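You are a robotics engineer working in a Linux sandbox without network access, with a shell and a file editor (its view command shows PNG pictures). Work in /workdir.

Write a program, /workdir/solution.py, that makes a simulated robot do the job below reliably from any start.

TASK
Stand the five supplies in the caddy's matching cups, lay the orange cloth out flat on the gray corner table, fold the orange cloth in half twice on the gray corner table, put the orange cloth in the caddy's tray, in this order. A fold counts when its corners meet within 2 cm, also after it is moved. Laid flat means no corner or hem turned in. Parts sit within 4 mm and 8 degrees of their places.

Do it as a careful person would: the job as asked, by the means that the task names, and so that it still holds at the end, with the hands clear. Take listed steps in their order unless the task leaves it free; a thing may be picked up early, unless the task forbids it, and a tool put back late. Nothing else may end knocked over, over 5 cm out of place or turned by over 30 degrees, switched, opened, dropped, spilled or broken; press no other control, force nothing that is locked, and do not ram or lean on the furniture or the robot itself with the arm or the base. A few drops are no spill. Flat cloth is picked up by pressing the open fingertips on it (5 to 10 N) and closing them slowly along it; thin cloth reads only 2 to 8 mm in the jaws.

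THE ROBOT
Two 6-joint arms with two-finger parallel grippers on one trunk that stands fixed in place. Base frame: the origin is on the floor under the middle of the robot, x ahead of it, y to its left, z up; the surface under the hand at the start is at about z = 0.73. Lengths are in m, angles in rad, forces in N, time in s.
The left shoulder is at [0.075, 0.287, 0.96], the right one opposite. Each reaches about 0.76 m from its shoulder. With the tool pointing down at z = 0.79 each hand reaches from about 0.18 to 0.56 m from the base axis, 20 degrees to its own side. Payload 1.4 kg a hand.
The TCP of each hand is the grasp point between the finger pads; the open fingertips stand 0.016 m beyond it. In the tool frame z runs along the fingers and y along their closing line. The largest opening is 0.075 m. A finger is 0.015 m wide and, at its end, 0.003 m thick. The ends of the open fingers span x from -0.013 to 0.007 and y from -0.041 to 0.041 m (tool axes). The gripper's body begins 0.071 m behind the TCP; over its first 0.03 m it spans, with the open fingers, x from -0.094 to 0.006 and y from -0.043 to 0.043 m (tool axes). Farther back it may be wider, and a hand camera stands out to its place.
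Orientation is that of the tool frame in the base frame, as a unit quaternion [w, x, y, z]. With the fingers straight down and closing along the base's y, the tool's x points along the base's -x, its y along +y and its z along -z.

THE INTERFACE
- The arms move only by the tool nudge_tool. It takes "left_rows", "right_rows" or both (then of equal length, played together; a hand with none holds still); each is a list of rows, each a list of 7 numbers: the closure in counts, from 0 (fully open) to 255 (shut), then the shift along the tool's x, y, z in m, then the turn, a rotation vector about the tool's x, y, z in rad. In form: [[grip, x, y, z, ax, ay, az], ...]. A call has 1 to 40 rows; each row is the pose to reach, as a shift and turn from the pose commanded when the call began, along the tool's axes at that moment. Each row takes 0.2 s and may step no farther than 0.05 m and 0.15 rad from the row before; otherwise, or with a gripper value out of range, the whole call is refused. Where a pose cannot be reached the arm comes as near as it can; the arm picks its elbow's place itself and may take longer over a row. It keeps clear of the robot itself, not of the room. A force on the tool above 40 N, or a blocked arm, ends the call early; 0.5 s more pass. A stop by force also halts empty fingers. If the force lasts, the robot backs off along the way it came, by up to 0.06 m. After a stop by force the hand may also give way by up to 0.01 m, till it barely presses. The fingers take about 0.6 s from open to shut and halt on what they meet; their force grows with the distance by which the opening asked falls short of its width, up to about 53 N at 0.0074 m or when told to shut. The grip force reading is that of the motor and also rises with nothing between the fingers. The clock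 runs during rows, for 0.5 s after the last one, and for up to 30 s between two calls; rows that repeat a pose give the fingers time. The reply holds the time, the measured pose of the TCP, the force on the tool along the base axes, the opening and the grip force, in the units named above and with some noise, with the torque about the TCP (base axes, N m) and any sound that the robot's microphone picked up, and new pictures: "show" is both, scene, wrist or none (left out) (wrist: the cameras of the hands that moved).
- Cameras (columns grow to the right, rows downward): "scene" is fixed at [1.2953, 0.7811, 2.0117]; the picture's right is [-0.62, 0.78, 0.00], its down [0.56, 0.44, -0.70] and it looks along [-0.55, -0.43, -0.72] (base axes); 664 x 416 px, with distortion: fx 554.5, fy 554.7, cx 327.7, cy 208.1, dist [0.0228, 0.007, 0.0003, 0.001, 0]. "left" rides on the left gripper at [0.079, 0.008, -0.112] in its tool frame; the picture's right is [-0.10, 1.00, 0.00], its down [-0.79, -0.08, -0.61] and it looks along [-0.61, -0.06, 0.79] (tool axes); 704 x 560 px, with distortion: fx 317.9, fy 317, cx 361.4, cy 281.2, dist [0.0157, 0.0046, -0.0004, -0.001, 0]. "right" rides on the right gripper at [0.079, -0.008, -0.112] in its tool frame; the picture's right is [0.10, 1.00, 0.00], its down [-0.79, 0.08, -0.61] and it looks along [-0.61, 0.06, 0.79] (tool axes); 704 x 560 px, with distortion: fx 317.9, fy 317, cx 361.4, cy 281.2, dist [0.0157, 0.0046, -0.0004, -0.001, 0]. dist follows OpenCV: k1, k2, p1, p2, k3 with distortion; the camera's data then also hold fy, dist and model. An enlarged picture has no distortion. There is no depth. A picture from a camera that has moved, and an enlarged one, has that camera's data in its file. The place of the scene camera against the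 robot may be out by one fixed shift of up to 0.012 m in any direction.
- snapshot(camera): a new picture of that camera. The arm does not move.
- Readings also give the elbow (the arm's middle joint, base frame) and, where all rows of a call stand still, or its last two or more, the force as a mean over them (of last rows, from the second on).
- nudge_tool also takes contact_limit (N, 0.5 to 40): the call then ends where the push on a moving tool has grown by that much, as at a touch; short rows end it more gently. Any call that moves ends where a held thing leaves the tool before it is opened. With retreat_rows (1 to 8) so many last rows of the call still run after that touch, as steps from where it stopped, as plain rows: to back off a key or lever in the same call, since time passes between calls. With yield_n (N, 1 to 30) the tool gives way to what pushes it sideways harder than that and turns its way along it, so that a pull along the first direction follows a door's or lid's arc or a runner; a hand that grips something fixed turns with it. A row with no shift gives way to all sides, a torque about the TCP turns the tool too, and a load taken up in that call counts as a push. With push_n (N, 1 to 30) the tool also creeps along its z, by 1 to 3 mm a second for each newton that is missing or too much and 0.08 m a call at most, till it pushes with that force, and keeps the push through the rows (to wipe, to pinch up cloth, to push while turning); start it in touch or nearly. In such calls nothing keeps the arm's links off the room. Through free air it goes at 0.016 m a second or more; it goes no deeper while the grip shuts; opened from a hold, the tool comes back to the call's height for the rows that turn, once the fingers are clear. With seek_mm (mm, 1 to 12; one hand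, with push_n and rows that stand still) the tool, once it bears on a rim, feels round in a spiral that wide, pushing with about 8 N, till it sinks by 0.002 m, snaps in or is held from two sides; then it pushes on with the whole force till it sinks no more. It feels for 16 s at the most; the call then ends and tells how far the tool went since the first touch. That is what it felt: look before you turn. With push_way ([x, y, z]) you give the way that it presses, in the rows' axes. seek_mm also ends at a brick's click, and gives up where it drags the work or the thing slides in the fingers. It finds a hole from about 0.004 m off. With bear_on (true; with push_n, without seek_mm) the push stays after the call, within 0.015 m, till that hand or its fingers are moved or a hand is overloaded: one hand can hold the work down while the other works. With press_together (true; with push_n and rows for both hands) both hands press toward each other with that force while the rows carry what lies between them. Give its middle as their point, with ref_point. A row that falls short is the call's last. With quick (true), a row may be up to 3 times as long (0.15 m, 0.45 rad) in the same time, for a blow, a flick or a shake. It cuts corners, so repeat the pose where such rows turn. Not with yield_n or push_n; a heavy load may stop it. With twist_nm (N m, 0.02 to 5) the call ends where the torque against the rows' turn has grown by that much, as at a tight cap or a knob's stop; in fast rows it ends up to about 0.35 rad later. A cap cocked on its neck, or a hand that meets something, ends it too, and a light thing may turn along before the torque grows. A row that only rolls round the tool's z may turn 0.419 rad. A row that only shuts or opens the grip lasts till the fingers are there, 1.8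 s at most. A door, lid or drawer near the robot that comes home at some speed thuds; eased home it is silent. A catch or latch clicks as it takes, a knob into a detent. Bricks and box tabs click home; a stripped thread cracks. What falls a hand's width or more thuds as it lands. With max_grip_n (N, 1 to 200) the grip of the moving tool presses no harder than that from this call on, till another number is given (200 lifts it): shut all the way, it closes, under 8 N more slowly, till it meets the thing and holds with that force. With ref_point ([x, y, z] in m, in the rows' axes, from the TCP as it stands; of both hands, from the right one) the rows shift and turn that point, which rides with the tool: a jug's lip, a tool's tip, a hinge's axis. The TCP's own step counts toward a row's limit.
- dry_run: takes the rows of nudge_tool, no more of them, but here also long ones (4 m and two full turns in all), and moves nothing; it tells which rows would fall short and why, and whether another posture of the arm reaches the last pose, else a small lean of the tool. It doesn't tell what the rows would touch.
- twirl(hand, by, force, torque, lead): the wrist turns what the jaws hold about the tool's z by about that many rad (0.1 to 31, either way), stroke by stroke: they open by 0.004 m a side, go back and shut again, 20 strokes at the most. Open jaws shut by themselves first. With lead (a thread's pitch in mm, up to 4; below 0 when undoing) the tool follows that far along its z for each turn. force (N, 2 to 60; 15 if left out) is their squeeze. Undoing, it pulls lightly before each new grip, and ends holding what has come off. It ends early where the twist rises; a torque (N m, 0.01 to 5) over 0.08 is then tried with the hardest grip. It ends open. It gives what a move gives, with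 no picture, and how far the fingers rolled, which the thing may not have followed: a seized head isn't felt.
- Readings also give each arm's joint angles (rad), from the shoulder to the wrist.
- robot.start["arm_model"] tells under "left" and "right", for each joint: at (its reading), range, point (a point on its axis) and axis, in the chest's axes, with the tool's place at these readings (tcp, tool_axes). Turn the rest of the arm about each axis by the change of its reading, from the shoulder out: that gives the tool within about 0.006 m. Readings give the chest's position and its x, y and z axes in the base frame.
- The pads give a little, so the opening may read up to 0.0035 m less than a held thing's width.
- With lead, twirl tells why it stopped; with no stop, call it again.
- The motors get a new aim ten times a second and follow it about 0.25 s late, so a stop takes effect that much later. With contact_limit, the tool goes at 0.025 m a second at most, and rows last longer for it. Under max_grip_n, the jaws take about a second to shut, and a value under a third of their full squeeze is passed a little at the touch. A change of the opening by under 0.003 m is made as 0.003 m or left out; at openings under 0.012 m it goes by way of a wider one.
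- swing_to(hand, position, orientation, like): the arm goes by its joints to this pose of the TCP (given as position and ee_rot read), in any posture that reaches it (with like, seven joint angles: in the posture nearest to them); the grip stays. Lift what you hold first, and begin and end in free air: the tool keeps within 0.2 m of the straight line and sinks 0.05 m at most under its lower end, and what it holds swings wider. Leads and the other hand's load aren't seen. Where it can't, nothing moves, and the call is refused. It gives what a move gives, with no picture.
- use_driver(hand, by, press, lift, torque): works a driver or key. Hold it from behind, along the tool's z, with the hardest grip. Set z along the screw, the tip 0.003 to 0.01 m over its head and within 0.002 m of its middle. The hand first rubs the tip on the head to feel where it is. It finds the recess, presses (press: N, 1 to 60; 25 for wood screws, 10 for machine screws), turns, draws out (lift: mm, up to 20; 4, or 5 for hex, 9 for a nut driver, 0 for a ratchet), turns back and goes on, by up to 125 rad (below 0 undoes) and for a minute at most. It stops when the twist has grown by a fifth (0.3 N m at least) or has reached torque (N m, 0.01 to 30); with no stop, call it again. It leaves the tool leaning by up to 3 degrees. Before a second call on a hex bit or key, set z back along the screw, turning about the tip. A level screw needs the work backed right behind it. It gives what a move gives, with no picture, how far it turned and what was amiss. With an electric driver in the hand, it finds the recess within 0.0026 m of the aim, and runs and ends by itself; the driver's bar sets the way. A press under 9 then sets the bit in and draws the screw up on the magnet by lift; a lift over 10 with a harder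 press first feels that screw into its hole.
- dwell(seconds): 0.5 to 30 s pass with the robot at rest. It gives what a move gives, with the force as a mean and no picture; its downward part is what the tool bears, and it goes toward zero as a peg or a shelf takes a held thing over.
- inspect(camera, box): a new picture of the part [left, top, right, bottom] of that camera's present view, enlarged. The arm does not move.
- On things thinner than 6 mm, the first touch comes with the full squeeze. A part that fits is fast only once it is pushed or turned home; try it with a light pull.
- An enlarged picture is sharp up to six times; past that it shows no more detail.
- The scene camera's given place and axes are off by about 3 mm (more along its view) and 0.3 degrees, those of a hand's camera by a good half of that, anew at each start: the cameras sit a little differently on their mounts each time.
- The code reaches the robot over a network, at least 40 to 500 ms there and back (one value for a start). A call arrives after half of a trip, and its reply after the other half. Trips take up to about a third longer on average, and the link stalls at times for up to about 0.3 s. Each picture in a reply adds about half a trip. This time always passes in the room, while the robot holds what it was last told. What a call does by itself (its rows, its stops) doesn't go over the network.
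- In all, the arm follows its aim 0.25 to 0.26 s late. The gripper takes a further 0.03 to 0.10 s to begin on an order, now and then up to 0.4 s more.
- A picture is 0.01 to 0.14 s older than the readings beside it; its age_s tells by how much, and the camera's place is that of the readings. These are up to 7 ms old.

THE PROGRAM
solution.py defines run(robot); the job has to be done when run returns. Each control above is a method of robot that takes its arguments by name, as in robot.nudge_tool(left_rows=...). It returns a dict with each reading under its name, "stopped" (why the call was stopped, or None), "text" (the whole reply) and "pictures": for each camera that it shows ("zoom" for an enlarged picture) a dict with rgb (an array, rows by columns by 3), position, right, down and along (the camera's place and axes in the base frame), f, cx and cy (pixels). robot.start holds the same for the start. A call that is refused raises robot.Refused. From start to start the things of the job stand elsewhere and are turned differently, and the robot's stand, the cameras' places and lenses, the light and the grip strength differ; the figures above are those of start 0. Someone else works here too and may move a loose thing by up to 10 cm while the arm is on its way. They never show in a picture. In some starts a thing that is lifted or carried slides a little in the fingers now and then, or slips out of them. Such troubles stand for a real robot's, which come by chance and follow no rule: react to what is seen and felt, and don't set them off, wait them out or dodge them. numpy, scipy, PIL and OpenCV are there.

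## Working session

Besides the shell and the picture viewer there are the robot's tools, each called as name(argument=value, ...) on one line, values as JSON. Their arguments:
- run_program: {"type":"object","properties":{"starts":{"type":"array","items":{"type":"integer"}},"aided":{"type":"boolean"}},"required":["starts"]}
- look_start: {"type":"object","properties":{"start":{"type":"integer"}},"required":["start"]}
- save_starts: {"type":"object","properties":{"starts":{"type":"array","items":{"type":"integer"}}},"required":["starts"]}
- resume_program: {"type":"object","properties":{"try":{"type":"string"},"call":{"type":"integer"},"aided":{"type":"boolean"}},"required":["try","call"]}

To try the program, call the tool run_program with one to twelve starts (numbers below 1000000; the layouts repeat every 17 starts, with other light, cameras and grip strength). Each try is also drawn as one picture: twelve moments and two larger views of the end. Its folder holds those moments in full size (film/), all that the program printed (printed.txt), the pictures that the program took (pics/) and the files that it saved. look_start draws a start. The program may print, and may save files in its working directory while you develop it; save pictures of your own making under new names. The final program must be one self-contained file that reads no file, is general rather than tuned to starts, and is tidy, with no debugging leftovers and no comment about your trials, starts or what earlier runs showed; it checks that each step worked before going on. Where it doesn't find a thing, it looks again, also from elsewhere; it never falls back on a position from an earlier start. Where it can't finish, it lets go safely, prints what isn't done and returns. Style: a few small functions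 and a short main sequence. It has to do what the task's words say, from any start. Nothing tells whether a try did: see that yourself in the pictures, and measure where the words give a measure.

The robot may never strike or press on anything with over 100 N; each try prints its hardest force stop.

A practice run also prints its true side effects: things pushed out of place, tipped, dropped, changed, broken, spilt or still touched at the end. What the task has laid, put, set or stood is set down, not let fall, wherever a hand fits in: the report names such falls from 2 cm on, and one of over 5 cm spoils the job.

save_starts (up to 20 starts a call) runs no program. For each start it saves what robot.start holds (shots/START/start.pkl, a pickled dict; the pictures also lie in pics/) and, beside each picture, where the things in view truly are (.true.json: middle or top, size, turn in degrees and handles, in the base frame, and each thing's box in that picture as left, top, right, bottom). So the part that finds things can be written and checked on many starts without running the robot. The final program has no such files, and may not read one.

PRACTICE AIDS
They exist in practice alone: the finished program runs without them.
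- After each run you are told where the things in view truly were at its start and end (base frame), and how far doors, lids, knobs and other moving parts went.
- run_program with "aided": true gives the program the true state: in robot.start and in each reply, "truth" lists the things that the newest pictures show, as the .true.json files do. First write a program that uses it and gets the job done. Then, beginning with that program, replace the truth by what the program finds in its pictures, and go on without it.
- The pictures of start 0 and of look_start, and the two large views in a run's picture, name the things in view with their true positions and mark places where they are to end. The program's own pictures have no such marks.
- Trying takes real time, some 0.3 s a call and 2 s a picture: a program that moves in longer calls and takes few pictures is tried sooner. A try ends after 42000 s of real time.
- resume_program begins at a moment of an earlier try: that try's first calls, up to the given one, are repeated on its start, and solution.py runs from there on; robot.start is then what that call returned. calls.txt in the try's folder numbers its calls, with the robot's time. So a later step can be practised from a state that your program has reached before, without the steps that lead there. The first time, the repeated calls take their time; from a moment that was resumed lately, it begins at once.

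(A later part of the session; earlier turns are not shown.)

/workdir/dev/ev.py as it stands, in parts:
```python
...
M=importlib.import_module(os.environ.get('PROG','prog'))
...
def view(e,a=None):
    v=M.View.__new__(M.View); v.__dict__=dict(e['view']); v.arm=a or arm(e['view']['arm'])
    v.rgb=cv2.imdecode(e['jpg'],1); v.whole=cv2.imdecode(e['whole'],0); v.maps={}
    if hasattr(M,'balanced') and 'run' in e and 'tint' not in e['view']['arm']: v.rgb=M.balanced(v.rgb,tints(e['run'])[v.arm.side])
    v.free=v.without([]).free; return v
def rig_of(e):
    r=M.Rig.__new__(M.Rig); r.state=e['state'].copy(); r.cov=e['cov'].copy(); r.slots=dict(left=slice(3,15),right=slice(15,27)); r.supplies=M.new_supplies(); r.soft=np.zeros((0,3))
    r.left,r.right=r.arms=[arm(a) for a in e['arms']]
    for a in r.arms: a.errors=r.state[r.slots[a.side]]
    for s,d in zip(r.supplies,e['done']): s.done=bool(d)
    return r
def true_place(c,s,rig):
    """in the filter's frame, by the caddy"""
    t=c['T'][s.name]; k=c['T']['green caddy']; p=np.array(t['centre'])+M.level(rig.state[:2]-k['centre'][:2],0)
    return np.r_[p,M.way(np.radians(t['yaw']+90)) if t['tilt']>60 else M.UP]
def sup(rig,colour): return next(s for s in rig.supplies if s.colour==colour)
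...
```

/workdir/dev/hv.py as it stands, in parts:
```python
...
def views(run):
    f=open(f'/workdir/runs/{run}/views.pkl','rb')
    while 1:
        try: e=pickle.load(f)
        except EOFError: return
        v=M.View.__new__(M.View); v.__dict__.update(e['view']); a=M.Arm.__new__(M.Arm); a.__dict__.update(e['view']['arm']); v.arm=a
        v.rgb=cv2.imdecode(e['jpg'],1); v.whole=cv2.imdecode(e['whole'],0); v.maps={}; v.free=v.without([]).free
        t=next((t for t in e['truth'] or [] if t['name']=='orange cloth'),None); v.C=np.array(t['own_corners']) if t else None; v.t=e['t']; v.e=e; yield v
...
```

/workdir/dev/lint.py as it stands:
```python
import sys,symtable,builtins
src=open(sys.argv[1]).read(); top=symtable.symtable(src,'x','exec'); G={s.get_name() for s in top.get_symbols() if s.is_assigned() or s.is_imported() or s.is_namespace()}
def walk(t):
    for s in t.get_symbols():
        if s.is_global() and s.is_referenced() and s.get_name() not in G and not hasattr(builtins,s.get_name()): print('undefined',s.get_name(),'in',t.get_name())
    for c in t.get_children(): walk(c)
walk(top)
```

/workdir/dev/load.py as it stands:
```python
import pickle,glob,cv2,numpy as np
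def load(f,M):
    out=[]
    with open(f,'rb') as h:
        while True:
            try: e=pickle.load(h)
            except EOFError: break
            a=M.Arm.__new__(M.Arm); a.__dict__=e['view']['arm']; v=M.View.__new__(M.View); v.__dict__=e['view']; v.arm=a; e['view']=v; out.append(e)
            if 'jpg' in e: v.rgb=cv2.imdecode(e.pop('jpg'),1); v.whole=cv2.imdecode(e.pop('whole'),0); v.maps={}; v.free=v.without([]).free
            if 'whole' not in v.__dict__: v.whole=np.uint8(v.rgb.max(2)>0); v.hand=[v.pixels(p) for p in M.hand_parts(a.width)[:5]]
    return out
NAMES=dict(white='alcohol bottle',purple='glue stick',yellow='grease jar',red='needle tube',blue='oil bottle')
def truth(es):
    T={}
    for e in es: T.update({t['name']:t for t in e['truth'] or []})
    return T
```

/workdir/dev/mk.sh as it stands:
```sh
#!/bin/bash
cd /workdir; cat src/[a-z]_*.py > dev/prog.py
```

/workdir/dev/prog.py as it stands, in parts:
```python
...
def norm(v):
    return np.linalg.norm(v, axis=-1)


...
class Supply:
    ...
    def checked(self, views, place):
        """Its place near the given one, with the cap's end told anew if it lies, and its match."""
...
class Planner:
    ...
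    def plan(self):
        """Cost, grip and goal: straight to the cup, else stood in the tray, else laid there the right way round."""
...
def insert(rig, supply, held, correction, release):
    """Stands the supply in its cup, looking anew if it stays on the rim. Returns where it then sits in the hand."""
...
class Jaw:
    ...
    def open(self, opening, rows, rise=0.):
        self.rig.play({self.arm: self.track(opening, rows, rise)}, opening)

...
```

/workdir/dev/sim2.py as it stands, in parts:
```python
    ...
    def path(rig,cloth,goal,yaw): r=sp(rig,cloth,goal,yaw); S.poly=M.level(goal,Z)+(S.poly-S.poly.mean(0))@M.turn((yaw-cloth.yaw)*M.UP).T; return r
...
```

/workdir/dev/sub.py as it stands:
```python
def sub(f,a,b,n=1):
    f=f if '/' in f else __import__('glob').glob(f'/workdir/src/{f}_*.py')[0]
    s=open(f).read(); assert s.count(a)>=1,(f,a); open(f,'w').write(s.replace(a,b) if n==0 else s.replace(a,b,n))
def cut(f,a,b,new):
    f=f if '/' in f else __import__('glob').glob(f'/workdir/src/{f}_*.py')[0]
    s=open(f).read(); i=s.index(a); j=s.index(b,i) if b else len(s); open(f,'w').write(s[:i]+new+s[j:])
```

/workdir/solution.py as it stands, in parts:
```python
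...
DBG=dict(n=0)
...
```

```bash
cd /workdir; cat dev/w11.py; python dev/w11.py 045 050 | tail -40; cat dev/ev.py
```

```text
import glob,re,sys,numpy as np
np.set_printoptions(precision=2,suppress=True,linewidth=200)
R=[]
for run in sys.argv[1:]:
    for d in sorted(glob.glob(f'runs/{run}_start*')):
        L=open(d+'/log.txt').read(); g=lambda p:re.findall(p,L)[-1]
        try:
            flap,span=map(eval,g(r'flap (\[.*?\]) span (\[.*?\])')); B,T=map(lambda s:np.array(eval(s),float),g(r'opening h \d+ B (\[\[.*?\]\]) T (\[\[.*?\]\])')); O=np.array(eval(g(r'opened (\[\[.*\]\])')),float)
            far,skew,go,ci=g(r'aim far (\[.*?\]) skew (-?\d+) go (\[.*?\]).*ci (\[.*\]) \['); F=np.array(eval(g(r'fold2 =\S+ (\[\[.*?\]\])')),float); f1=eval(g(r'see.*\[1\] (\[\[.*\]\])'))
        except IndexError: continue
        land={'045':None}; off=(F[:2].mean(0)-F[2:].mean(0))[:2]; ci=eval(ci)[-1] or [0,0]; pin=re.findall(r'pinched l \[(\d+),(\d+)\] (\S+)',L); pin=[float(x) for x in pin[-1]] if pin else [np.nan]*3
        top=B.mean(0)+off
        R.append([int(d[5:8]),*flap,span[1],float(skew),*top,*ci,*eval(go),*off,*T[:,:2].mean(0),f1[1][1],F[1,1]-F[0,1],pin[0]-pin[1],pin[2],*B.mean(0)]); print(d[5:],*[f'{x:.0f}' for x in R[-1][1:]])
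R=np.array(R); np.save('dev/w11.npy',R)
print('flapx flapy span skew topx topy cix ciy gox goy offx offy Tx Ty f1 sep pinchdiff pinchoff Bx By')
045_start629 33 21 -79 6 28 40 2 4 1 0 -5 8 6 32 6 13 2 0 32 32
045_start638 32 25 -97 8 36 34 -2 0 0 -1 2 0 14 30 6 12 6 3 34 34
045_start642 33 21 -95 8 35 28 3 2 1 -1 4 0 6 22 5 14 1 3 32 28
045_start643 33 22 -93 10 42 40 -7 -15 1 -2 2 -6 14 39 4 11 4 1 40 46
045_start644 33 22 -95 8 38 30 -9 2 0 -2 -4 2 18 28 2 9 3 1 42 29
045_start645 32 21 -94 8 39 32 -6 -5 1 -1 -2 -3 13 27 6 12 2 -0 40 35
045_start646 32 24 -100 12 28 28 1 7 1 -2 -0 4 10 21 4 13 5 3 29 25
045_start647 32 18 -107 12 35 17 -1 7 3 -1 0 -1 8 8 5 11 -5 4 35 18
045_start648 33 22 -103 9 40 28 -7 -1 0 0 -2 -2 19 27 1 9 -1 4 41 30
045_start649 31 22 -91 20 27 29 -3 -2 -1 -1 4 -10 9 25 6 14 -3 2 22 40
045_start650 33 25 -95 14 26 41 0 -5 0 -2 -2 0 10 34 6 10 2 2 28 41
045_start651 33 22 -100 9 33 32 2 -6 0 -2 0 -2 6 28 5 9 2 1 32 34
050_start5023 32 22 -100 8 38 30 -5 -2 0 -1 2 -5 15 29 4 9 1 0 35 34
050_start5040 33 21 -97 7 44 26 -9 -5 2 1 2 -14 14 30 3 11 1 2 42 40
050_start652 32 23 -119 11 30 20 -2 1 -1 0 -2 -8 9 16 12 18 7 4 32 29
050_start656 36 23 -91 9 38 29 -1 -1 0 -2 5 -8 16 30 4 8 8 2 34 37
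050_start657 33 21 -97 12 32 25 -2 -3 -1 1 0 -14 5 22 7 12 0 2 31 38
050_start663 32 22 -104 11 36 26 -2 5 1 -1 3 -0 10 21 3 10 4 5 32 26
flapx flapy span skew topx topy cix ciy gox goy offx offy Tx Ty f1 sep pinchdiff pinchoff Bx By
"""python dev/ev.py kinds colours [run filter]"""
import sys; sys.path.insert(0,'/workdir/dev')
import numpy as np, pickle, cv2, time, copy, os, importlib, functools
M=importlib.import_module(os.environ.get('PROG','prog'))
@functools.lru_cache(None)
def tints(run):
    import rp; M.Supply.fit=rp.fit; return {a.side:a.tint for a in rp.Replay(run).rig.arms}
from load import NAMES
np.set_printoptions(suppress=True,precision=2,linewidth=200)
mm=lambda v:np.round(np.array(v)*1e3).astype(int).tolist()
def arm(d): a=M.Arm.__new__(M.Arm); a.__dict__=dict(d); return a
def view(e,a=None):
    v=M.View.__new__(M.View); v.__dict__=dict(e['view']); v.arm=a or arm(e['view']['arm'])
    v.rgb=cv2.imdecode(e['jpg'],1); v.whole=cv2.imdecode(e['whole'],0); v.maps={}
    if hasattr(M,'balanced') and 'run' in e and 'tint' not in e['view']['arm']: v.rgb=M.balanced(v.rgb,tints(e['run'])[v.arm.side])
    v.free=v.without([]).free; return v
def rig_of(e):
    r=M.Rig.__new__(M.Rig); r.state=e['state'].copy(); r.cov=e['cov'].copy(); r.slots=dict(left=slice(3,15),right=slice(15,27)); r.supplies=M.new_supplies(); r.soft=np.zeros((0,3))
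    r.left,r.right=r.arms=[arm(a) for a in e['arms']]
    for a in r.arms: a.errors=r.state[r.slots[a.side]]
    for s,d in zip(r.supplies,e['done']): s.done=bool(d)
    return r
def true_place(c,s,rig):
    """in the filter's frame, by the caddy"""
    t=c['T'][s.name]; k=c['T']['green caddy']; p=np.array(t['centre'])+M.level(rig.state[:2]-k['centre'][:2],0)
    return np.r_[p,M.way(np.radians(t['yaw']+90)) if t['tilt']>60 else M.UP]
def sup(rig,colour): return next(s for s in rig.supplies if s.colour==colour)
def cases(kind,colours='',run=''):
    D=pickle.load(open('/workdir/dev/ds.pkl','rb'))
    for c in D:
        for e in c['es']: e['run']=c['run']
    return [c for c in D if c['kind']==kind and run in c['run'] and c.get('colour',colours or 'x')[0] in (colours or 'wpyrbx')]
def held_of(c): a=np.radians(c['angle']); return np.r_[np.array(c['held'])*1e-3,-np.sin(a),0,-np.cos(a)]
def draw(v,s,place,r=85,label=''):
    k=300/(2*r); c=np.clip(v.project(place[None,:3])[0].astype(int),0,[703,559]); im=cv2.resize(cv2.copyMakeBorder(v.rgb,200,200,200,200,0)[c[1]+200-r:c[1]+200+r,c[0]+200-r:c[0]+200+r],(300,300),interpolation=cv2.INTER_CUBIC)
    for p in v.project(s.outline(place[None],v.eye)).reshape(-1,2): cv2.circle(im,tuple(((p-c+r+.5)*k-.5).round().astype(int)),1,(255,0,255),-1)
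    cv2.putText(im,label,(3,14),0,.5,(255,255,0)); return im
def sheet(tiles,n):
    while len(tiles)%n: tiles.append(tiles[0]*0)
    cv2.imwrite('/workdir/dev/s1.png',np.vstack([np.hstack(tiles[i:i+n]) for i in range(0,len(tiles),n)])[...,::-1])
def takes(colours,run=''):
    rng=np.random.default_rng(0); out={}
    for c in cases('take',colours,run):
        rig=rig_of(c['es'][0]); s=sup(rig,c['colour']); v=view(c['es'][0],rig.right); P=true_place(c,s,rig)
        if M.norm(v.eye-P[:3])>.3 or M.norm((v.pose[0]-P[:3])[:2])>.12 or not M.sample(v.free,v.project(P[None,:3]))[0] or 15<c['T'][s.name]['tilt']<60: continue
        p,m=s.checked([v],P+np.r_[rng.normal(0,.003,2),0,0,0,0]); away=P+np.r_[.06*M.way(rng.uniform(0,6.3)),0,0,0]; _,m0=s.checked([v],away)
        e=p[:3]-P[:3]; out.setdefault(s.colour,[]).append((round(m[0],2),round(m0[0],2),mm(M.norm(e)),int(np.degrees(np.arccos(np.clip(p[3:]@P[3:],-1,1)))),c['run'][3:]+':%d'%c['t']))
    for k,o in out.items(): print(k,len(o),'low',[(float(x[0]),x[4]) for x in sorted(o)[:4]],'neg',sorted(float(x[1]) for x in o)[-4:],'err',[x[2:] for x in o if x[2]>7 or x[3]>10])
def regards(colours,run=''):
    out={}
    for c in cases('regard',colours,run):
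        if c['held'] is None: continue
        rig=rig_of(c['es'][1]); s=sup(rig,c['colour'])
        if c['T'][s.name]['tilt']>45: continue
        vs=dict(left=view(c['es'][0],rig.left),right=view(c['es'][1],rig.right)); rig.look=lambda a:vs[a.side]
        held,cor=M.regard(rig,s,held_of(c)); place=M.in_room(M.twisted(rig.right.pose,cor),held)
        k=c['T']['green caddy']; C=(M.level(k['centre'],M.TABLE),M.turn(np.radians(k['yaw'])*M.UP)); e=place[:3]-s.in_cup(rig.caddy)[:3]-(c['T'][s.name]['centre']-s.in_cup(C)[:3])
        out.setdefault(s.colour,[]).append((*mm(e),int(round(np.degrees(np.arccos(place[5]))-c['T'][s.name]['tilt'])),c['run'][3:]+':%d'%c['t']))
    for k,o in out.items(): E=np.array([x[:4] for x in o]); print(k,len(o),'mean',E.mean(0),'sd',E.std(0),[x for x in o if max(map(abs,x[:4]))>3])
def surveys(colours,run=''):
    for c in cases('survey','',run):
        rig=rig_of(c['es'][-1]); vs=[view(e) for e in c['es'][:4]]; row=[]
        for col in c['want']:
            if col[0] not in colours: continue
            s=sup(rig,col); P=true_place(c,s,rig)
            if P[1]>-.3 and c['t']>100: continue
            s.find(vs,rig.caddy); e=None if s.place is None else (mm(M.norm(s.place[:3]-P[:3])),int(np.degrees(np.arccos(np.clip(s.place[3:]@P[3:],-1,1)))))
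            row.append(col[0]+('' if e and e[0]<12 and e[1]<12 else str(e)))
        if row: print(c['run'],int(c['t']),len(c['es']),*row,end=' | ',flush=True)
if __name__=='__main__':
    for k in sys.argv[1]:
        t=time.time(); dict(t=takes,r=regards,s=surveys)[k](*sys.argv[2:]); print('(%.0fs)'%(time.time()-t))
```

```bash
cd /workdir; cp -r src dev/old/src050; cat > /tmp/fix.py <<'E'
import sys; sys.path.insert(0,'dev')
from sub import sub
sub('a',"""            share = np.exp(-(((h - hue + 180) % 360 - 180) / spread) ** 4)
""","""            saturation = np.interp(v, (.85, .95), (saturation, min(saturation, .2))).astype(np.float32)  # glare washes colours out
            share = np.exp(-(((h - hue + 180) % 360 - 180) / spread) ** 4)
""")
sub('b',"self.place, self.done, self.doubts = None, False, 0","self.place, self.done, self.doubts, self.misses = None, False, 0, 0")
sub('d',"""    supply.place = place if match > (.47 if supply.colour == 'white' else .57) else None
    if supply.place is None or place[3:] @ old[3:] < .95:
""","""    enough = (.47 if supply.colour == 'white' else .57) - .08 * min(supply.misses, 3)  # each new survey has borne the place out
    supply.place = place if match > enough else None
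    supply.misses += supply.place is None
    if supply.place is None or place[3:] @ old[3:] < .95:
""")
sub('d',"""        plans.append((*planner.plan(), planner))
""","""        cost, grip, goal = planner.plan()
        plans.append((cost + 3 * supply.misses, grip, goal, planner))
""")
sub('g',"np.array([[.0065, .0125, 0],","np.array([[.008, .0085, 0],")
E
python /tmp/fix.py && sh dev/mk.sh && cp dev/prog.py solution.py && python -c "import solution" && python dev/lint.py; cd dev; (timeout 150 python ev.py t y > /tmp/ty.txt 2>&1 & timeout 150 python ev.py t rb > /tmp/trb.txt 2>&1 & timeout 150 python ev.py t p > /tmp/tp.txt 2>&1 & wait); cat /tmp/ty.txt /tmp/trb.txt /tmp/tp.txt; nproc; ls ../runs/050_start5023 | head; ls -t /workdir/dev/*.py | head -8
```

```text
yellow 35 low [(0.71, '_start224:1446'), (0.81, '_start298:152'), (0.88, '_start298:1127'), (0.89, '_start553:146')] neg [0.09, 0.19, 0.33, 0.5] err [(9, 0, '_start306:179'), (10, 1, '_start331:126'), (8, 0, '_start407:196'), (8, 0, '_start409:133')]
(27s)
red 28 low [(0.81, '_start331:823'), (0.93, '_start331:1041'), (0.97, '_start407:263'), (0.99, '_start331:1007')] neg [-0.02, -0.0, 0.08, 1.11] err []
blue 35 low [(0.69, '_start407:126'), (0.75, '_start370:426'), (0.76, '_start553:410'), (0.77, '_start594:114')] neg [0.27, 0.29, 0.52, 1.03] err [(3, 178, '_start224:547'), (2, 174, '_start224:593'), (12, 0, '_start306:112'), (5, 179, '_start331:429'), (4, 175, '_start331:475'), (5, 177, '_start370:337'), (2, 177, '_start370:378'), (10, 1, '_start388:112'), (4, 179, '_start496:241'), (5, 175, '_start496:276')]
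(38s)
purple 37 low [(0.65, '_start298:606'), (0.66, '_start514:531'), (0.7, '_start331:883'), (0.72, '_start407:509')] neg [0.52, 0.58, 0.59, 0.63] err [(11, 1, '_start224:1358'), (17, 0, '_start298:606'), (9, 1, '_start306:298'), (8, 0, '_start407:456'), (2, 176, '_start453:371'), (4, 177, '_start453:406'), (3, 176, '_start453:436'), (10, 2, '_start453:502')]
(30s)
2
calls.txt
dry.txt
film
film.png
log.txt
pics
printed.txt
solution.py
trace.txt
views.pkl
/workdir/dev/prog.py
/workdir/dev/w11.py
/workdir/dev/exp34.py
/workdir/dev/w10.py
/workdir/dev/w9.py
/workdir/dev/w8.py
/workdir/dev/w7.py
/workdir/dev/w6.pyTraceback (most recent call last):
  File "/workdir/dev/lint.py", line 2, in <module>
    src=open(sys.argv[1]).read(); top=symtable.symtable(src,'x','exec'); G={s.get_name() for s in top.get_symbols() if s.is_assigned() or s.is_imported() or s.is_namespace()}
             ~~~~~~~~^^^
IndexError: list index out of range
```

```bash
cd /workdir; python dev/lint.py solution.py; cat dev/w9.py; cd dev; PROG=base46 timeout 100 python ev.py t b
```

```text
import glob,cv2,numpy as np,os
out=[]
for d in sorted(glob.glob('/workdir/runs/04*')+glob.glob('/workdir/runs/039*')):
    for side in 'left','right':
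        fs=sorted(glob.glob(f'{d}/pics/*_{side}.png')); fs=fs[:3]+fs[3::max(1,len(fs)//14)]; b=[]
        for f in fs:
            im=cv2.imread(f)[:300:6,::6].astype(np.float32); m=(im.min(2)>.72*im.max(2))&(im.max(2)>64); b.append(np.median(im[...,1][m]) if m.any() else 0)
        if b: out.append((np.median(b),os.path.basename(d),side,np.array(b).astype(int)))
out.sort(key=lambda o:-o[0]); print(len(out))
for o in out[:6]+sorted(out,key=lambda o:-o[3].max()+o[0])[:5]+out[-2:]: print(*o[1:3],*o[3])
blue 35 low [(0.65, '_start224:653'), (0.7, '_start407:126'), (0.74, '_start553:410'), (0.75, '_start370:426')] neg [0.24, 0.27, 0.32, 0.5] err [(3, 178, '_start224:547'), (2, 175, '_start224:593'), (12, 1, '_start306:112'), (5, 179, '_start331:429'), (4, 175, '_start331:475'), (5, 177, '_start370:337'), (2, 177, '_start370:378'), (10, 1, '_start388:112'), (5, 179, '_start496:241'), (5, 175, '_start496:276')]
(18s)
```

```bash
cd /workdir/dev; (timeout 100 python ev.py t b > /tmp/tb.txt 2>&1 &) ; cat > w12.py <<'E'
import sys; sys.path.insert(0,'/workdir/dev')
import pickle, numpy as np, ev
from ev import M
f=open('/workdir/runs/050_start5023/views.pkl','rb'); es=[]
try:
    while True: es.append(pickle.load(f))
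except EOFError: pass
if len(es)==1 and isinstance(es[0],list): es=es[0]
print(len(es), es[0].keys())
for e in es[12:40]:
    try:
        rig=ev.rig_of(e); v=ev.view(e); s=ev.sup(rig,'yellow')
        T=e.get('truth') or e.get('T')
        if isinstance(T,list): T={t['name']:t for t in T}
        P=ev.true_place(dict(T=T),s,rig)
        if M.norm(v.eye-P[:3])<.3: print(int(e['t']),s.checked([v],P)[1])
    except Exception as x: print(repr(x)); break
E
timeout 100 python w12.py; sleep 15; cat /tmp/tb.txt; grep -n "pickle\|views" log2.py | head
```

```text
187 dict_keys(['tag', 't', 'view', 'jpg', 'whole', 'truth', 'state', 'cov', 'done', 'arms'])
89 [0.9]
134 [0.89]
180 [0.91]
225 [0.91]
84:    d=pickle.loads(base64.b64decode(STATE)); r=robot.start; DBG['r']=r; robot.start=dict(r,arm_model=d['arm_model']); robot.start.pop('pictures',None)
```

```bash
cd /workdir; cat /tmp/tb.txt; cmp solution.py dev/prog.py && grep -c "truth\|DBG" solution.py; cp solution.py dev/old/solution051.py; wc -l solution.py
```

```text
blue 35 low [(0.65, '_start224:653'), (0.69, '_start407:126'), (0.76, '_start553:410'), (0.77, '_start594:114')] neg [0.27, 0.32, 0.5, 0.52] err [(3, 178, '_start224:547'), (2, 175, '_start224:593'), (12, 1, '_start306:112'), (5, 178, '_start331:429'), (4, 175, '_start331:475'), (8, 1, '_start331:530'), (5, 177, '_start370:337'), (2, 177, '_start370:378'), (10, 1, '_start388:112'), (4, 179, '_start496:241'), (5, 175, '_start496:276')]
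(23s)
1
1759 solution.py
```

run_program(starts=[664,665,666,667,668,669,670,671,672,673])

```text
start 664: the program ran to its end; ended at 654 s after 462 calls; force stops 0; side effects: none; picture: runs/051_start664/film.png
truly, at the start (base frame, m): green caddy middle [0.437, -0.204, 0.742], turned -76.0 degrees; alcohol bottle middle [0.362, -0.483, 0.783], turned -87.0 degrees; glue stick middle [0.363, -0.407, 0.778], turned -93.0 degrees; grease jar middle [0.413, -0.549, 0.756], turned -146.0 degrees; needle tube middle [0.436, -0.451, 0.773], turned -93.0 degrees; oil bottle middle [0.513, -0.415, 0.771], turned -93.0 degrees; orange cloth middle [0.563, 0.342, 0.731], its own corners [[0.365, 0.441, 0.731], [0.461, 0.155, 0.731], [0.751, 0.246, 0.731], [0.655, 0.532, 0.733]], 100% lying open; gray corner table top [0.526, -0.156, 0.73], turned -90.0 degrees; caddy's tray top [0.403, -0.212, 0.734], turned -76.0 degrees; supplies board middle [0.436, -0.451, 0.736], turned -93.0 degrees; teal t-shirt middle [0.6, -0.661, 0.772], its own corners (two of the hem, then the upper outer ends) [[0.504, -0.671, 0.732], [0.621, -0.648, 0.731], [0.505, -0.735, 0.74], [0.523, -0.597, 0.733]], the middle of its top edge [0.683, -0.713, 0.74], 11% lying open
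truly, at the end (base frame, m): green caddy middle [0.436, -0.204, 0.742], turned -76.0 degrees; alcohol bottle middle [0.515, -0.098, 0.781], turned -79.0 degrees; glue stick middle [0.526, -0.143, 0.776], turned -152.0 degrees; grease jar middle [0.538, -0.19, 0.756], turned -129.0 degrees; needle tube middle [0.55, -0.234, 0.771], turned 21.0 degrees; oil bottle middle [0.556, -0.268, 0.769], turned -113.0 degrees; orange cloth middle [0.4, -0.219, 0.739], its own corners [[0.312, -0.161, 0.738], [0.318, -0.161, 0.735], [0.316, -0.161, 0.737], [0.322, -0.159, 0.738]], 27% lying open; gray corner table top [0.526, -0.156, 0.73], turned -90.0 degrees; caddy's tray top [0.402, -0.212, 0.734], turned -76.0 degrees; supplies board middle [0.432, -0.448, 0.736], turned -93.0 degrees
Done.

start 665: the program ran to its end; ended at 683 s after 470 calls; force stops 0; side effects: none; picture: runs/051_start665/film.png
truly, at the start (base frame, m): green caddy middle [0.367, -0.24, 0.742], turned -72.0 degrees; alcohol bottle middle [0.32, -0.617, 0.783], turned 25.0 degrees; glue stick middle [0.296, -0.568, 0.778], turned 34.0 degrees; grease jar middle [0.224, -0.615, 0.756], turned 144.0 degrees; needle tube middle [0.34, -0.543, 0.773], turned -102.0 degrees; oil bottle middle [0.422, -0.52, 0.771], turned -102.0 degrees; orange cloth middle [0.479, 0.28, 0.731], its own corners [[0.323, 0.438, 0.731], [0.322, 0.136, 0.731], [0.626, 0.129, 0.731], [0.626, 0.431, 0.733]], 100% lying open; gray corner table top [0.456, -0.226, 0.73], turned -90.0 degrees; caddy's tray top [0.333, -0.251, 0.734], turned -72.0 degrees; supplies board middle [0.34, -0.543, 0.736], turned -102.0 degrees; teal t-shirt middle [0.529, -0.731, 0.772], its own corners (two of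 the hem, then the upper outer ends) [[0.434, -0.741, 0.732], [0.55, -0.719, 0.731], [0.434, -0.806, 0.74], [0.452, -0.668, 0.733]], the middle of its top edge [0.613, -0.784, 0.74], 11% lying open
truly, at the end (base frame, m): green caddy middle [0.369, -0.238, 0.742], turned -72.0 degrees; alcohol bottle middle [0.441, -0.127, 0.781], turned 37.0 degrees; glue stick middle [0.455, -0.172, 0.776], turned 21.0 degrees; grease jar middle [0.47, -0.219, 0.756], turned 176.0 degrees; needle tube middle [0.484, -0.261, 0.771], turned 15.0 degrees; oil bottle middle [0.494, -0.295, 0.769], turned -107.0 degrees; orange cloth middle [0.338, -0.25, 0.739], its own corners [[0.248, -0.198, 0.738], [0.254, -0.197, 0.735], [0.252, -0.193, 0.736], [0.259, -0.196, 0.738]], 27% lying open; gray corner table top [0.456, -0.226, 0.73], turned -90.0 degrees; caddy's tray top [0.336, -0.249, 0.734], turned -72.0 degrees; supplies board middle [0.338, -0.542, 0.736], turned -102.0 degrees
Done.

start 666: the program ran to its end; ended at 1021 s after 617 calls; force stops 0; side effects: none; picture: runs/051_start666/film.png
truly, at the start (base frame, m): green caddy middle [0.33, -0.234, 0.742], turned -78.0 degrees; alcohol bottle middle [0.491, -0.486, 0.748], turned -91.0 degrees; glue stick middle [0.31, -0.553, 0.778], turned -151.0 degrees; grease jar middle [0.21, -0.584, 0.756], turned 16.0 degrees; needle tube middle [0.299, -0.495, 0.773], turned -94.0 degrees; oil bottle middle [0.336, -0.634, 0.74], turned -4.0 degrees; orange cloth middle [0.435, 0.264, 0.731], its own corners [[0.356, 0.471, 0.731], [0.233, 0.195, 0.731], [0.508, 0.066, 0.731], [0.63, 0.342, 0.733]], 100% lying open; gray corner table top [0.42, -0.191, 0.73], turned -90.0 degrees; caddy's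 tray top [0.296, -0.241, 0.734], turned -78.0 degrees; supplies board middle [0.299, -0.495, 0.736], turned -94.0 degrees; teal t-shirt middle [0.493, -0.696, 0.772], its own corners (two of the hem, then the upper outer ends) [[0.398, -0.706, 0.732], [0.515, -0.683, 0.731], [0.399, -0.77, 0.74], [0.417, -0.633, 0.733]], the middle of its top edge [0.577, -0.749, 0.74], 11% lying open
truly, at the end (base frame, m): green caddy middle [0.334, -0.234, 0.742], turned -79.0 degrees; alcohol bottle middle [0.416, -0.132, 0.781], turned 151.0 degrees; glue stick middle [0.427, -0.177, 0.776], turned -140.0 degrees; grease jar middle [0.437, -0.226, 0.756], turned 31.0 degrees; needle tube middle [0.444, -0.27, 0.771], turned -140.0 degrees; oil bottle middle [0.451, -0.303, 0.769], turned -167.0 degrees; orange cloth middle [0.291, -0.237, 0.739], its own corners [[0.206, -0.179, 0.737], [0.212, -0.175, 0.735], [0.209, -0.173, 0.737], [0.217, -0.176, 0.738]], 27% lying open; gray corner table top [0.42, -0.191, 0.73], turned -90.0 degrees; caddy's tray top [0.299, -0.241, 0.734], turned -79.0 degrees; supplies board middle [0.299, -0.495, 0.736], turned -94.0 degrees; teal t-shirt middle [0.493, -0.696, 0.772], its own corners (two of the hem, then the upper outer ends) [[0.398, -0.706, 0.732], [0.515, -0.683, 0.731], [0.399, -0.77, 0.74], [0.417, -0.633, 0.733]], the middle of its top edge [0.577, -0.749, 0.74], 11% lying open
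Done.

start 667: the program ran to its end; ended at 940 s after 675 calls; force stops 0; side effects: none; picture: runs/051_start667/film.png
truly, at the start (base frame, m): green caddy middle [0.433, -0.077, 0.742], turned -71.0 degrees; alcohol bottle middle [0.362, -0.584, 0.748], turned 0.0 degrees; glue stick middle [0.442, -0.556, 0.743], turned -178.0 degrees; grease jar middle [0.257, -0.513, 0.758], turned 166.0 degrees; needle tube middle [0.36, -0.433, 0.773], turned -87.0 degrees; oil bottle middle [0.433, -0.389, 0.771], turned -87.0 degrees; orange cloth middle [0.574, 0.335, 0.731], its own corners [[0.425, 0.499, 0.731], [0.411, 0.197, 0.731], [0.714, 0.177, 0.731], [0.728, 0.479, 0.733]], 100% lying open; gray corner table top [0.491, -0.12, 0.73], turned -90.0 degrees; caddy's tray top [0.4, -0.088, 0.734], turned -71.0 degrees; supplies board middle [0.361, -0.433, 0.736], turned -87.0 degrees; teal t-shirt middle [0.564, -0.625, 0.772], its own corners (two of the hem, then the upper outer ends) [[0.469, -0.635, 0.732], [0.586, -0.613, 0.731], [0.47, -0.7, 0.74], [0.488, -0.562, 0.733]], the middle of its top edge [0.648, -0.678, 0.74], 11% lying open
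truly, at the end (base frame, m): green caddy middle [0.433, -0.078, 0.742], turned -71.0 degrees; alcohol bottle middle [0.503, 0.035, 0.781], turned 33.0 degrees; glue stick middle [0.518, -0.008, 0.776], turned -133.0 degrees; grease jar middle [0.534, -0.056, 0.756], turned -133.0 degrees; needle tube middle [0.549, -0.098, 0.771], turned -49.0 degrees; oil bottle middle [0.559, -0.131, 0.769], turned -67.0 degrees; orange cloth middle [0.401, -0.089, 0.739], its own corners [[0.306, -0.045, 0.737], [0.313, -0.045, 0.735], [0.309, -0.043, 0.737], [0.316, -0.039, 0.738]], 27% lying open; gray corner table top [0.491, -0.12, 0.73], turned -90.0 degrees; caddy's tray top [0.4, -0.089, 0.734], turned -71.0 degrees; supplies board middle [0.357, -0.432, 0.736], turned -86.0 degrees; teal t-shirt middle [0.564, -0.625, 0.772], its own corners (two of the hem, then the upper outer ends) [[0.469, -0.635, 0.732], [0.586, -0.613, 0.731], [0.47, -0.7, 0.74], [0.488, -0.562, 0.733]], the middle of its top edge [0.648, -0.678, 0.74], 11% lying open
Done.

start 668: the program ran to its end; ended at 890 s after 556 calls; force stops 0; side effects: none; picture: runs/051_start668/film.png
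truly, at the start (base frame, m): green caddy middle [0.367, -0.172, 0.742], turned -87.0 degrees; alcohol bottle middle [0.51, -0.393, 0.748], turned -82.0 degrees; glue stick middle [0.253, -0.408, 0.778], turned -87.0 degrees; grease jar middle [0.258, -0.488, 0.758], turned -87.0 degrees; needle tube middle [0.33, -0.444, 0.773], turned -87.0 degrees; oil bottle middle [0.318, -0.507, 0.771], turned 61.0 degrees; orange cloth middle [0.467, 0.307, 0.731], its own corners [[0.262, 0.392, 0.731], [0.379, 0.113, 0.731], [0.661, 0.224, 0.731], [0.545, 0.503, 0.733]], 100% lying open; gray corner table top [0.456, -0.156, 0.73], turned -90.0 degrees; caddy's tray top [0.332, -0.174, 0.734], turned -87.0 degrees; supplies board middle [0.33, -0.444, 0.736], turned -87.0 degrees; teal t-shirt middle [0.529, -0.661, 0.772], its own corners (two of the hem, then the upper outer ends) [[0.434, -0.671, 0.732], [0.55, -0.648, 0.731], [0.434, -0.735, 0.74], [0.452, -0.597, 0.733]], the middle of its top edge [0.613, -0.713, 0.74], 11% lying open
truly, at the end (base frame, m): green caddy middle [0.367, -0.172, 0.742], turned -87.0 degrees; alcohol bottle middle [0.465, -0.082, 0.781], turned -144.0 degrees; glue stick middle [0.467, -0.13, 0.776], turned -43.0 degrees; grease jar middle [0.469, -0.18, 0.756], turned -34.0 degrees; needle tube middle [0.471, -0.224, 0.771], turned -10.0 degrees; oil bottle middle [0.473, -0.258, 0.769], turned 62.0 degrees; orange cloth middle [0.333, -0.185, 0.739], its own corners [[0.247, -0.121, 0.735], [0.256, -0.117, 0.735], [0.277, -0.1, 0.735], [0.258, -0.126, 0.737]], 29% lying open; gray corner table top [0.456, -0.156, 0.73], turned -90.0 degrees; caddy's tray top [0.332, -0.174, 0.734], turned -87.0 degrees; supplies board middle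 [0.327, -0.441, 0.736], turned -88.0 degrees; teal t-shirt middle [0.529, -0.661, 0.772], its own corners (two of the hem, then the upper outer ends) [[0.434, -0.671, 0.732], [0.55, -0.648, 0.731], [0.434, -0.735, 0.74], [0.452, -0.597, 0.733]], the middle of its top edge [0.613, -0.713, 0.74], 11% lying open
Done.

start 669: the program ran to its end; ended at 839 s after 504 calls; force stops 0; side effects: none; picture: runs/051_start669/film.png
truly, at the start (base frame, m): green caddy middle [0.414, -0.076, 0.742], turned -111.0 degrees; alcohol bottle middle [0.546, -0.496, 0.748], turned 86.0 degrees; glue stick middle [0.226, -0.506, 0.772], turned -94.0 degrees; grease jar middle [0.313, -0.508, 0.757], turned 144.0 degrees; needle tube middle [0.361, -0.42, 0.773], turned -90.0 degrees; oil bottle middle [0.436, -0.38, 0.771], turned -90.0 degrees; orange cloth middle [0.576, 0.319, 0.731], its own corners [[0.451, 0.501, 0.731], [0.396, 0.204, 0.731], [0.694, 0.144, 0.731], [0.748, 0.441, 0.733]], 100% lying open; gray corner table top [0.491, -0.12, 0.73], turned -90.0 degrees; caddy's tray top [0.381, -0.064, 0.734], turned -111.0 degrees; supplies board middle [0.361, -0.42, 0.736], turned -90.0 degrees; teal t-shirt middle [0.564, -0.625, 0.772], its own corners (two of the hem, then the upper outer ends) [[0.469, -0.635, 0.732], [0.586, -0.613, 0.731], [0.47, -0.7, 0.74], [0.488, -0.562, 0.733]], the middle of its top edge [0.648, -0.678, 0.74], 11% lying open
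truly, at the end (base frame, m): green caddy middle [0.414, -0.076, 0.742], turned -111.0 degrees; alcohol bottle middle [0.54, -0.033, 0.781], turned 86.0 degrees; glue stick middle [0.522, -0.078, 0.776], turned -68.0 degrees; grease jar middle [0.505, -0.124, 0.756], turned -166.0 degrees; needle tube middle [0.489, -0.165, 0.771], turned -32.0 degrees; oil bottle middle [0.476, -0.198, 0.769], turned -83.0 degrees; orange cloth middle [0.377, -0.069, 0.739], its own corners [[0.34, 0.028, 0.738], [0.347, 0.026, 0.735], [0.347, 0.03, 0.736], [0.348, 0.024, 0.738]], 27% lying open; gray corner table top [0.491, -0.12, 0.73], turned -90.0 degrees; caddy's tray top [0.381, -0.064, 0.734], turned -111.0 degrees; supplies board middle [0.359, -0.419, 0.736], turned -90.0 degrees; teal t-shirt middle [0.564, -0.625, 0.771], its own corners (two of the hem, then the upper outer ends) [[0.469, -0.635, 0.732], [0.586, -0.613, 0.731], [0.469, -0.7, 0.74], [0.487, -0.562, 0.733]], the middle of its top edge [0.648, -0.678, 0.74], 11% lying open
Done.

start 670: the program ran to its end; ended at 675 s after 470 calls; force stops 0; side effects: none; picture: runs/051_start670/film.png
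truly, at the start (base frame, m): green caddy middle [0.366, -0.118, 0.742], turned -70.0 degrees; alcohol bottle middle [0.396, -0.557, 0.777], turned -10.0 degrees; glue stick middle [0.458, -0.519, 0.778], turned -8.0 degrees; grease jar middle [0.238, -0.557, 0.752], turned 30.0 degrees; needle tube middle [0.364, -0.444, 0.773], turned -102.0 degrees; oil bottle middle [0.344, -0.509, 0.771], turned -2.0 degrees; orange cloth middle [0.465, 0.316, 0.731], its own corners [[0.301, 0.465, 0.731], [0.315, 0.163, 0.731], [0.619, 0.172, 0.731], [0.604, 0.474, 0.733]], 100% lying open; gray corner table top [0.456, -0.156, 0.73], turned -90.0 degrees; caddy's tray top [0.333, -0.13, 0.734], turned -70.0 degrees; supplies board middle [0.364, -0.444, 0.736], turned -102.0 degrees; teal t-shirt middle [0.529, -0.661, 0.772], its own corners (two of the hem, then the upper outer ends) [[0.434, -0.671, 0.732], [0.55, -0.648, 0.731], [0.434, -0.735, 0.74], [0.452, -0.597, 0.733]], the middle of its top edge [0.613, -0.713, 0.74], 11% lying open
truly, at the end (base frame, m): green caddy middle [0.366, -0.118, 0.742], turned -70.0 degrees; alcohol bottle middle [0.433, -0.004, 0.781], turned -7.0 degrees; glue stick middle [0.449, -0.048, 0.776], turned -46.0 degrees; grease jar middle [0.466, -0.096, 0.756], turned 62.0 degrees; needle tube middle [0.481, -0.137, 0.771], turned 24.0 degrees; oil bottle middle [0.493, -0.169, 0.769], turned 63.0 degrees; orange cloth middle [0.332, -0.128, 0.739], its own corners [[0.235, -0.085, 0.737], [0.246, -0.081, 0.735], [0.243, -0.079, 0.737], [0.246, -0.074, 0.737]], 27% lying open; gray corner table top [0.456, -0.156, 0.73], turned -90.0 degrees; caddy's tray top [0.333, -0.13, 0.734], turned -70.0 degrees; supplies board middle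 [0.363, -0.443, 0.736], turned -102.0 degrees; teal t-shirt middle [0.529, -0.661, 0.772], its own corners (two of the hem, then the upper outer ends) [[0.434, -0.671, 0.732], [0.55, -0.648, 0.731], [0.434, -0.735, 0.74], [0.452, -0.597, 0.733]], the middle of its top edge [0.613, -0.713, 0.74], 11% lying open
Done.

start 671: the program ran to its end; ended at 1050 s after 848 calls; force stops 0; side effects: none; picture: runs/051_start671/film.png
truly, at the start (base frame, m): green caddy middle [0.349, -0.195, 0.742], turned -96.0 degrees; alcohol bottle middle [0.386, -0.565, 0.783], turned 32.0 degrees; glue stick middle [0.22, -0.447, 0.778], turned -90.0 degrees; grease jar middle [0.182, -0.56, 0.758], turned 28.0 degrees; needle tube middle [0.295, -0.487, 0.773], turned -90.0 degrees; oil bottle middle [0.295, -0.611, 0.74], turned 4.0 degrees; orange cloth middle [0.526, 0.305, 0.73], its own corners [[0.389, 0.48, 0.731], [0.354, 0.179, 0.731], [0.655, 0.138, 0.731], [0.662, 0.41, 0.674]], 100% lying open; gray corner table top [0.42, -0.191, 0.73], turned -90.0 degrees; caddy's tray top [0.315, -0.191, 0.734], turned -96.0 degrees; supplies board middle [0.295, -0.487, 0.736], turned -90.0 degrees; teal t-shirt middle [0.493, -0.696, 0.772], its own corners (two of the hem, then the upper outer ends) [[0.398, -0.706, 0.732], [0.515, -0.683, 0.731], [0.399, -0.77, 0.74], [0.417, -0.633, 0.733]], the middle of its top edge [0.577, -0.749, 0.74], 11% lying open
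truly, at the end (base frame, m): green caddy middle [0.356, -0.201, 0.742], turned -94.0 degrees; alcohol bottle middle [0.463, -0.124, 0.781], turned 45.0 degrees; glue stick middle [0.46, -0.171, 0.776], turned -113.0 degrees; grease jar middle [0.458, -0.22, 0.756], turned 94.0 degrees; needle tube middle [0.453, -0.265, 0.771], turned -105.0 degrees; oil bottle middle [0.453, -0.299, 0.769], turned -133.0 degrees; orange cloth middle [0.324, -0.209, 0.739], its own corners [[0.248, -0.136, 0.737], [0.256, -0.138, 0.735], [0.254, -0.134, 0.736], [0.258, -0.135, 0.738]], 27% lying open; gray corner table top [0.42, -0.191, 0.73], turned -90.0 degrees; caddy's tray top [0.321, -0.199, 0.734], turned -94.0 degrees; supplies board middle [0.294, -0.485, 0.736], turned -89.0 degrees; teal t-shirt middle [0.493, -0.696, 0.772], its own corners (two of the hem, then the upper outer ends) [[0.398, -0.706, 0.732], [0.515, -0.683, 0.731], [0.399, -0.77, 0.74], [0.417, -0.633, 0.732]], the middle of its top edge [0.577, -0.749, 0.74], 12% lying open
Done.

start 672: the program ran to its end; ended at 1130 s after 736 calls; force stops 0; side effects: none; picture: runs/051_start672/film.png
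truly, at the start (base frame, m): green caddy middle [0.37, -0.129, 0.742], turned -68.0 degrees; alcohol bottle middle [0.528, -0.44, 0.748], turned -96.0 degrees; glue stick middle [0.202, -0.548, 0.772], turned -51.0 degrees; grease jar middle [0.289, -0.539, 0.756], turned -14.0 degrees; needle tube middle [0.337, -0.444, 0.773], turned -87.0 degrees; oil bottle middle [0.419, -0.56, 0.765], turned -41.0 degrees; orange cloth middle [0.549, 0.335, 0.73], its own corners [[0.386, 0.485, 0.731], [0.4, 0.183, 0.731], [0.704, 0.192, 0.731], [0.672, 0.476, 0.689]], 100% lying open; gray corner table top [0.456, -0.156, 0.73], turned -90.0 degrees; caddy's tray top [0.337, -0.143, 0.734], turned -68.0 degrees; supplies board middle [0.337, -0.444, 0.736], turned -87.0 degrees; teal t-shirt middle [0.529, -0.661, 0.772], its own corners (two of the hem, then the upper outer ends) [[0.434, -0.671, 0.732], [0.55, -0.648, 0.731], [0.434, -0.735, 0.74], [0.452, -0.597, 0.733]], the middle of its top edge [0.613, -0.713, 0.74], 11% lying open
truly, at the end (base frame, m): green caddy middle [0.37, -0.13, 0.742], turned -68.0 degrees; alcohol bottle middle [0.431, -0.013, 0.781], turned -120.0 degrees; glue stick middle [0.449, -0.057, 0.776], turned -23.0 degrees; grease jar middle [0.468, -0.103, 0.756], turned 89.0 degrees; needle tube middle [0.486, -0.143, 0.771], turned 8.0 degrees; oil bottle middle [0.498, -0.176, 0.769], turned -32.0 degrees; orange cloth middle [0.335, -0.138, 0.739], its own corners [[0.239, -0.093, 0.737], [0.249, -0.095, 0.735], [0.247, -0.092, 0.737], [0.249, -0.089, 0.737]], 27% lying open; gray corner table top [0.456, -0.156, 0.73], turned -90.0 degrees; caddy's tray top [0.337, -0.143, 0.734], turned -68.0 degrees; supplies board middle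 [0.335, -0.444, 0.736], turned -87.0 degrees; teal t-shirt middle [0.529, -0.66, 0.771], its own corners (two of the hem, then the upper outer ends) [[0.434, -0.671, 0.732], [0.55, -0.648, 0.731], [0.434, -0.735, 0.74], [0.452, -0.597, 0.732]], the middle of its top edge [0.613, -0.713, 0.74], 12% lying open
Done.

start 673: the program ran to its end; ended at 803 s after 523 calls; force stops 0; side effects: none; picture: runs/051_start673/film.png
truly, at the start (base frame, m): green caddy middle [0.381, -0.235, 0.742], turned -94.0 degrees; alcohol bottle middle [0.399, -0.608, 0.748], turned 179.0 degrees; glue stick middle [0.19, -0.554, 0.772], turned 122.0 degrees; grease jar middle [0.282, -0.534, 0.758], turned 28.0 degrees; needle tube middle [0.325, -0.455, 0.773], turned -90.0 degrees; oil bottle middle [0.452, -0.471, 0.765], turned 20.0 degrees; orange cloth middle [0.47, 0.351, 0.731], its own corners [[0.298, 0.491, 0.731], [0.33, 0.19, 0.731], [0.633, 0.217, 0.731], [0.6, 0.517, 0.733]], 100% lying open; gray corner table top [0.456, -0.156, 0.73], turned -90.0 degrees; caddy's tray top [0.346, -0.233, 0.734], turned -94.0 degrees; supplies board middle [0.325, -0.455, 0.736], turned -90.0 degrees; teal t-shirt middle [0.529, -0.661, 0.772], its own corners (two of the hem, then the upper outer ends) [[0.434, -0.671, 0.732], [0.55, -0.648, 0.731], [0.434, -0.735, 0.74], [0.452, -0.597, 0.733]], the middle of its top edge [0.613, -0.713, 0.74], 11% lying open
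truly, at the end (base frame, m): green caddy middle [0.392, -0.236, 0.742], turned -91.0 degrees; alcohol bottle middle [0.495, -0.153, 0.781], turned -144.0 degrees; glue stick middle [0.494, -0.2, 0.776], turned 132.0 degrees; grease jar middle [0.493, -0.25, 0.756], turned 81.0 degrees; needle tube middle [0.494, -0.294, 0.771], turned -12.0 degrees; oil bottle middle [0.493, -0.329, 0.769], turned 22.0 degrees; orange cloth middle [0.351, -0.236, 0.739], its own corners [[0.276, -0.16, 0.737], [0.288, -0.163, 0.735], [0.288, -0.159, 0.736], [0.287, -0.159, 0.738]], 27% lying open; gray corner table top [0.456, -0.156, 0.73], turned -90.0 degrees; caddy's tray top [0.357, -0.235, 0.734], turned -91.0 degrees; supplies board middle [0.32, -0.452, 0.736], turned -91.0 degrees; teal t-shirt middle [0.529, -0.661, 0.771], its own corners (two of the hem, then the upper outer ends) [[0.434, -0.671, 0.732], [0.55, -0.648, 0.731], [0.434, -0.735, 0.74], [0.452, -0.597, 0.732]], the middle of its top edge [0.613, -0.713, 0.74], 12% lying open
Done.
```

```bash
cd /workdir; cat dev/gap.py; python - <<'E'
import numpy as np, itertools
C={664:[[0.312,-0.161,0.738],[0.318,-0.161,0.735],[0.316,-0.161,0.737],[0.322,-0.159,0.738]],
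665:[[0.248,-0.198,0.738],[0.254,-0.197,0.735],[0.252,-0.193,0.736],[0.259,-0.196,0.738]],
666:[[0.206,-0.179,0.737],[0.212,-0.175,0.735],[0.209,-0.173,0.737],[0.217,-0.176,0.738]],
667:[[0.306,-0.045,0.737],[0.313,-0.045,0.735],[0.309,-0.043,0.737],[0.316,-0.039,0.738]],
668:[[0.247,-0.121,0.735],[0.256,-0.117,0.735],[0.277,-0.1,0.735],[0.258,-0.126,0.737]],
669:[[0.34,0.028,0.738],[0.347,0.026,0.735],[0.347,0.03,0.736],[0.348,0.024,0.738]],
670:[[0.235,-0.085,0.737],[0.246,-0.081,0.735],[0.243,-0.079,0.737],[0.246,-0.074,0.737]],
671:[[0.248,-0.136,0.737],[0.256,-0.138,0.735],[0.254,-0.134,0.736],[0.258,-0.135,0.738]],
672:[[0.239,-0.093,0.737],[0.249,-0.095,0.735],[0.247,-0.092,0.737],[0.249,-0.089,0.737]],
673:[[0.276,-0.16,0.737],[0.288,-0.163,0.735],[0.288,-0.159,0.736],[0.287,-0.159,0.738]]}
for k,c in C.items():
    c=np.array(c); print(k,[int(round(1e3*np.linalg.norm(a-b))) for a,b in itertools.combinations(c,2)])
E
ls runs/051_start668 runs/051_start668/film; cat runs/051_start668/printed.txt
```

```text
import sys,numpy as np
for l in sys.stdin:
    k,c=l.split(' ',1); C=np.array(eval(c)); print(k,round(np.linalg.norm(C[:,None]-C[None],axis=-1).max()*1000,1))
664 [7, 4, 10, 3, 5, 6]
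665 [7, 7, 11, 5, 6, 8]
666 [7, 7, 11, 4, 6, 9]
667 [7, 4, 12, 5, 7, 8]
668 [10, 37, 12, 27, 9, 32]
669 [8, 8, 9, 4, 4, 6]
670 [12, 10, 16, 4, 7, 6]
671 [8, 6, 10, 5, 5, 5]
672 [10, 8, 11, 4, 6, 4]
673 [13, 12, 11, 4, 5, 2]
runs/051_start668:
calls.txt
film
film.png
pics
printed.txt
solution.py

runs/051_start668/film:
00_0s.png
01_37s.png
02_64s.png
03_111s.png
04_176s.png
05_217s.png
06_301s.png
07_373s.png
08_511s.png
09_709s.png
10_787s.png
11_890s.png
Done.
```

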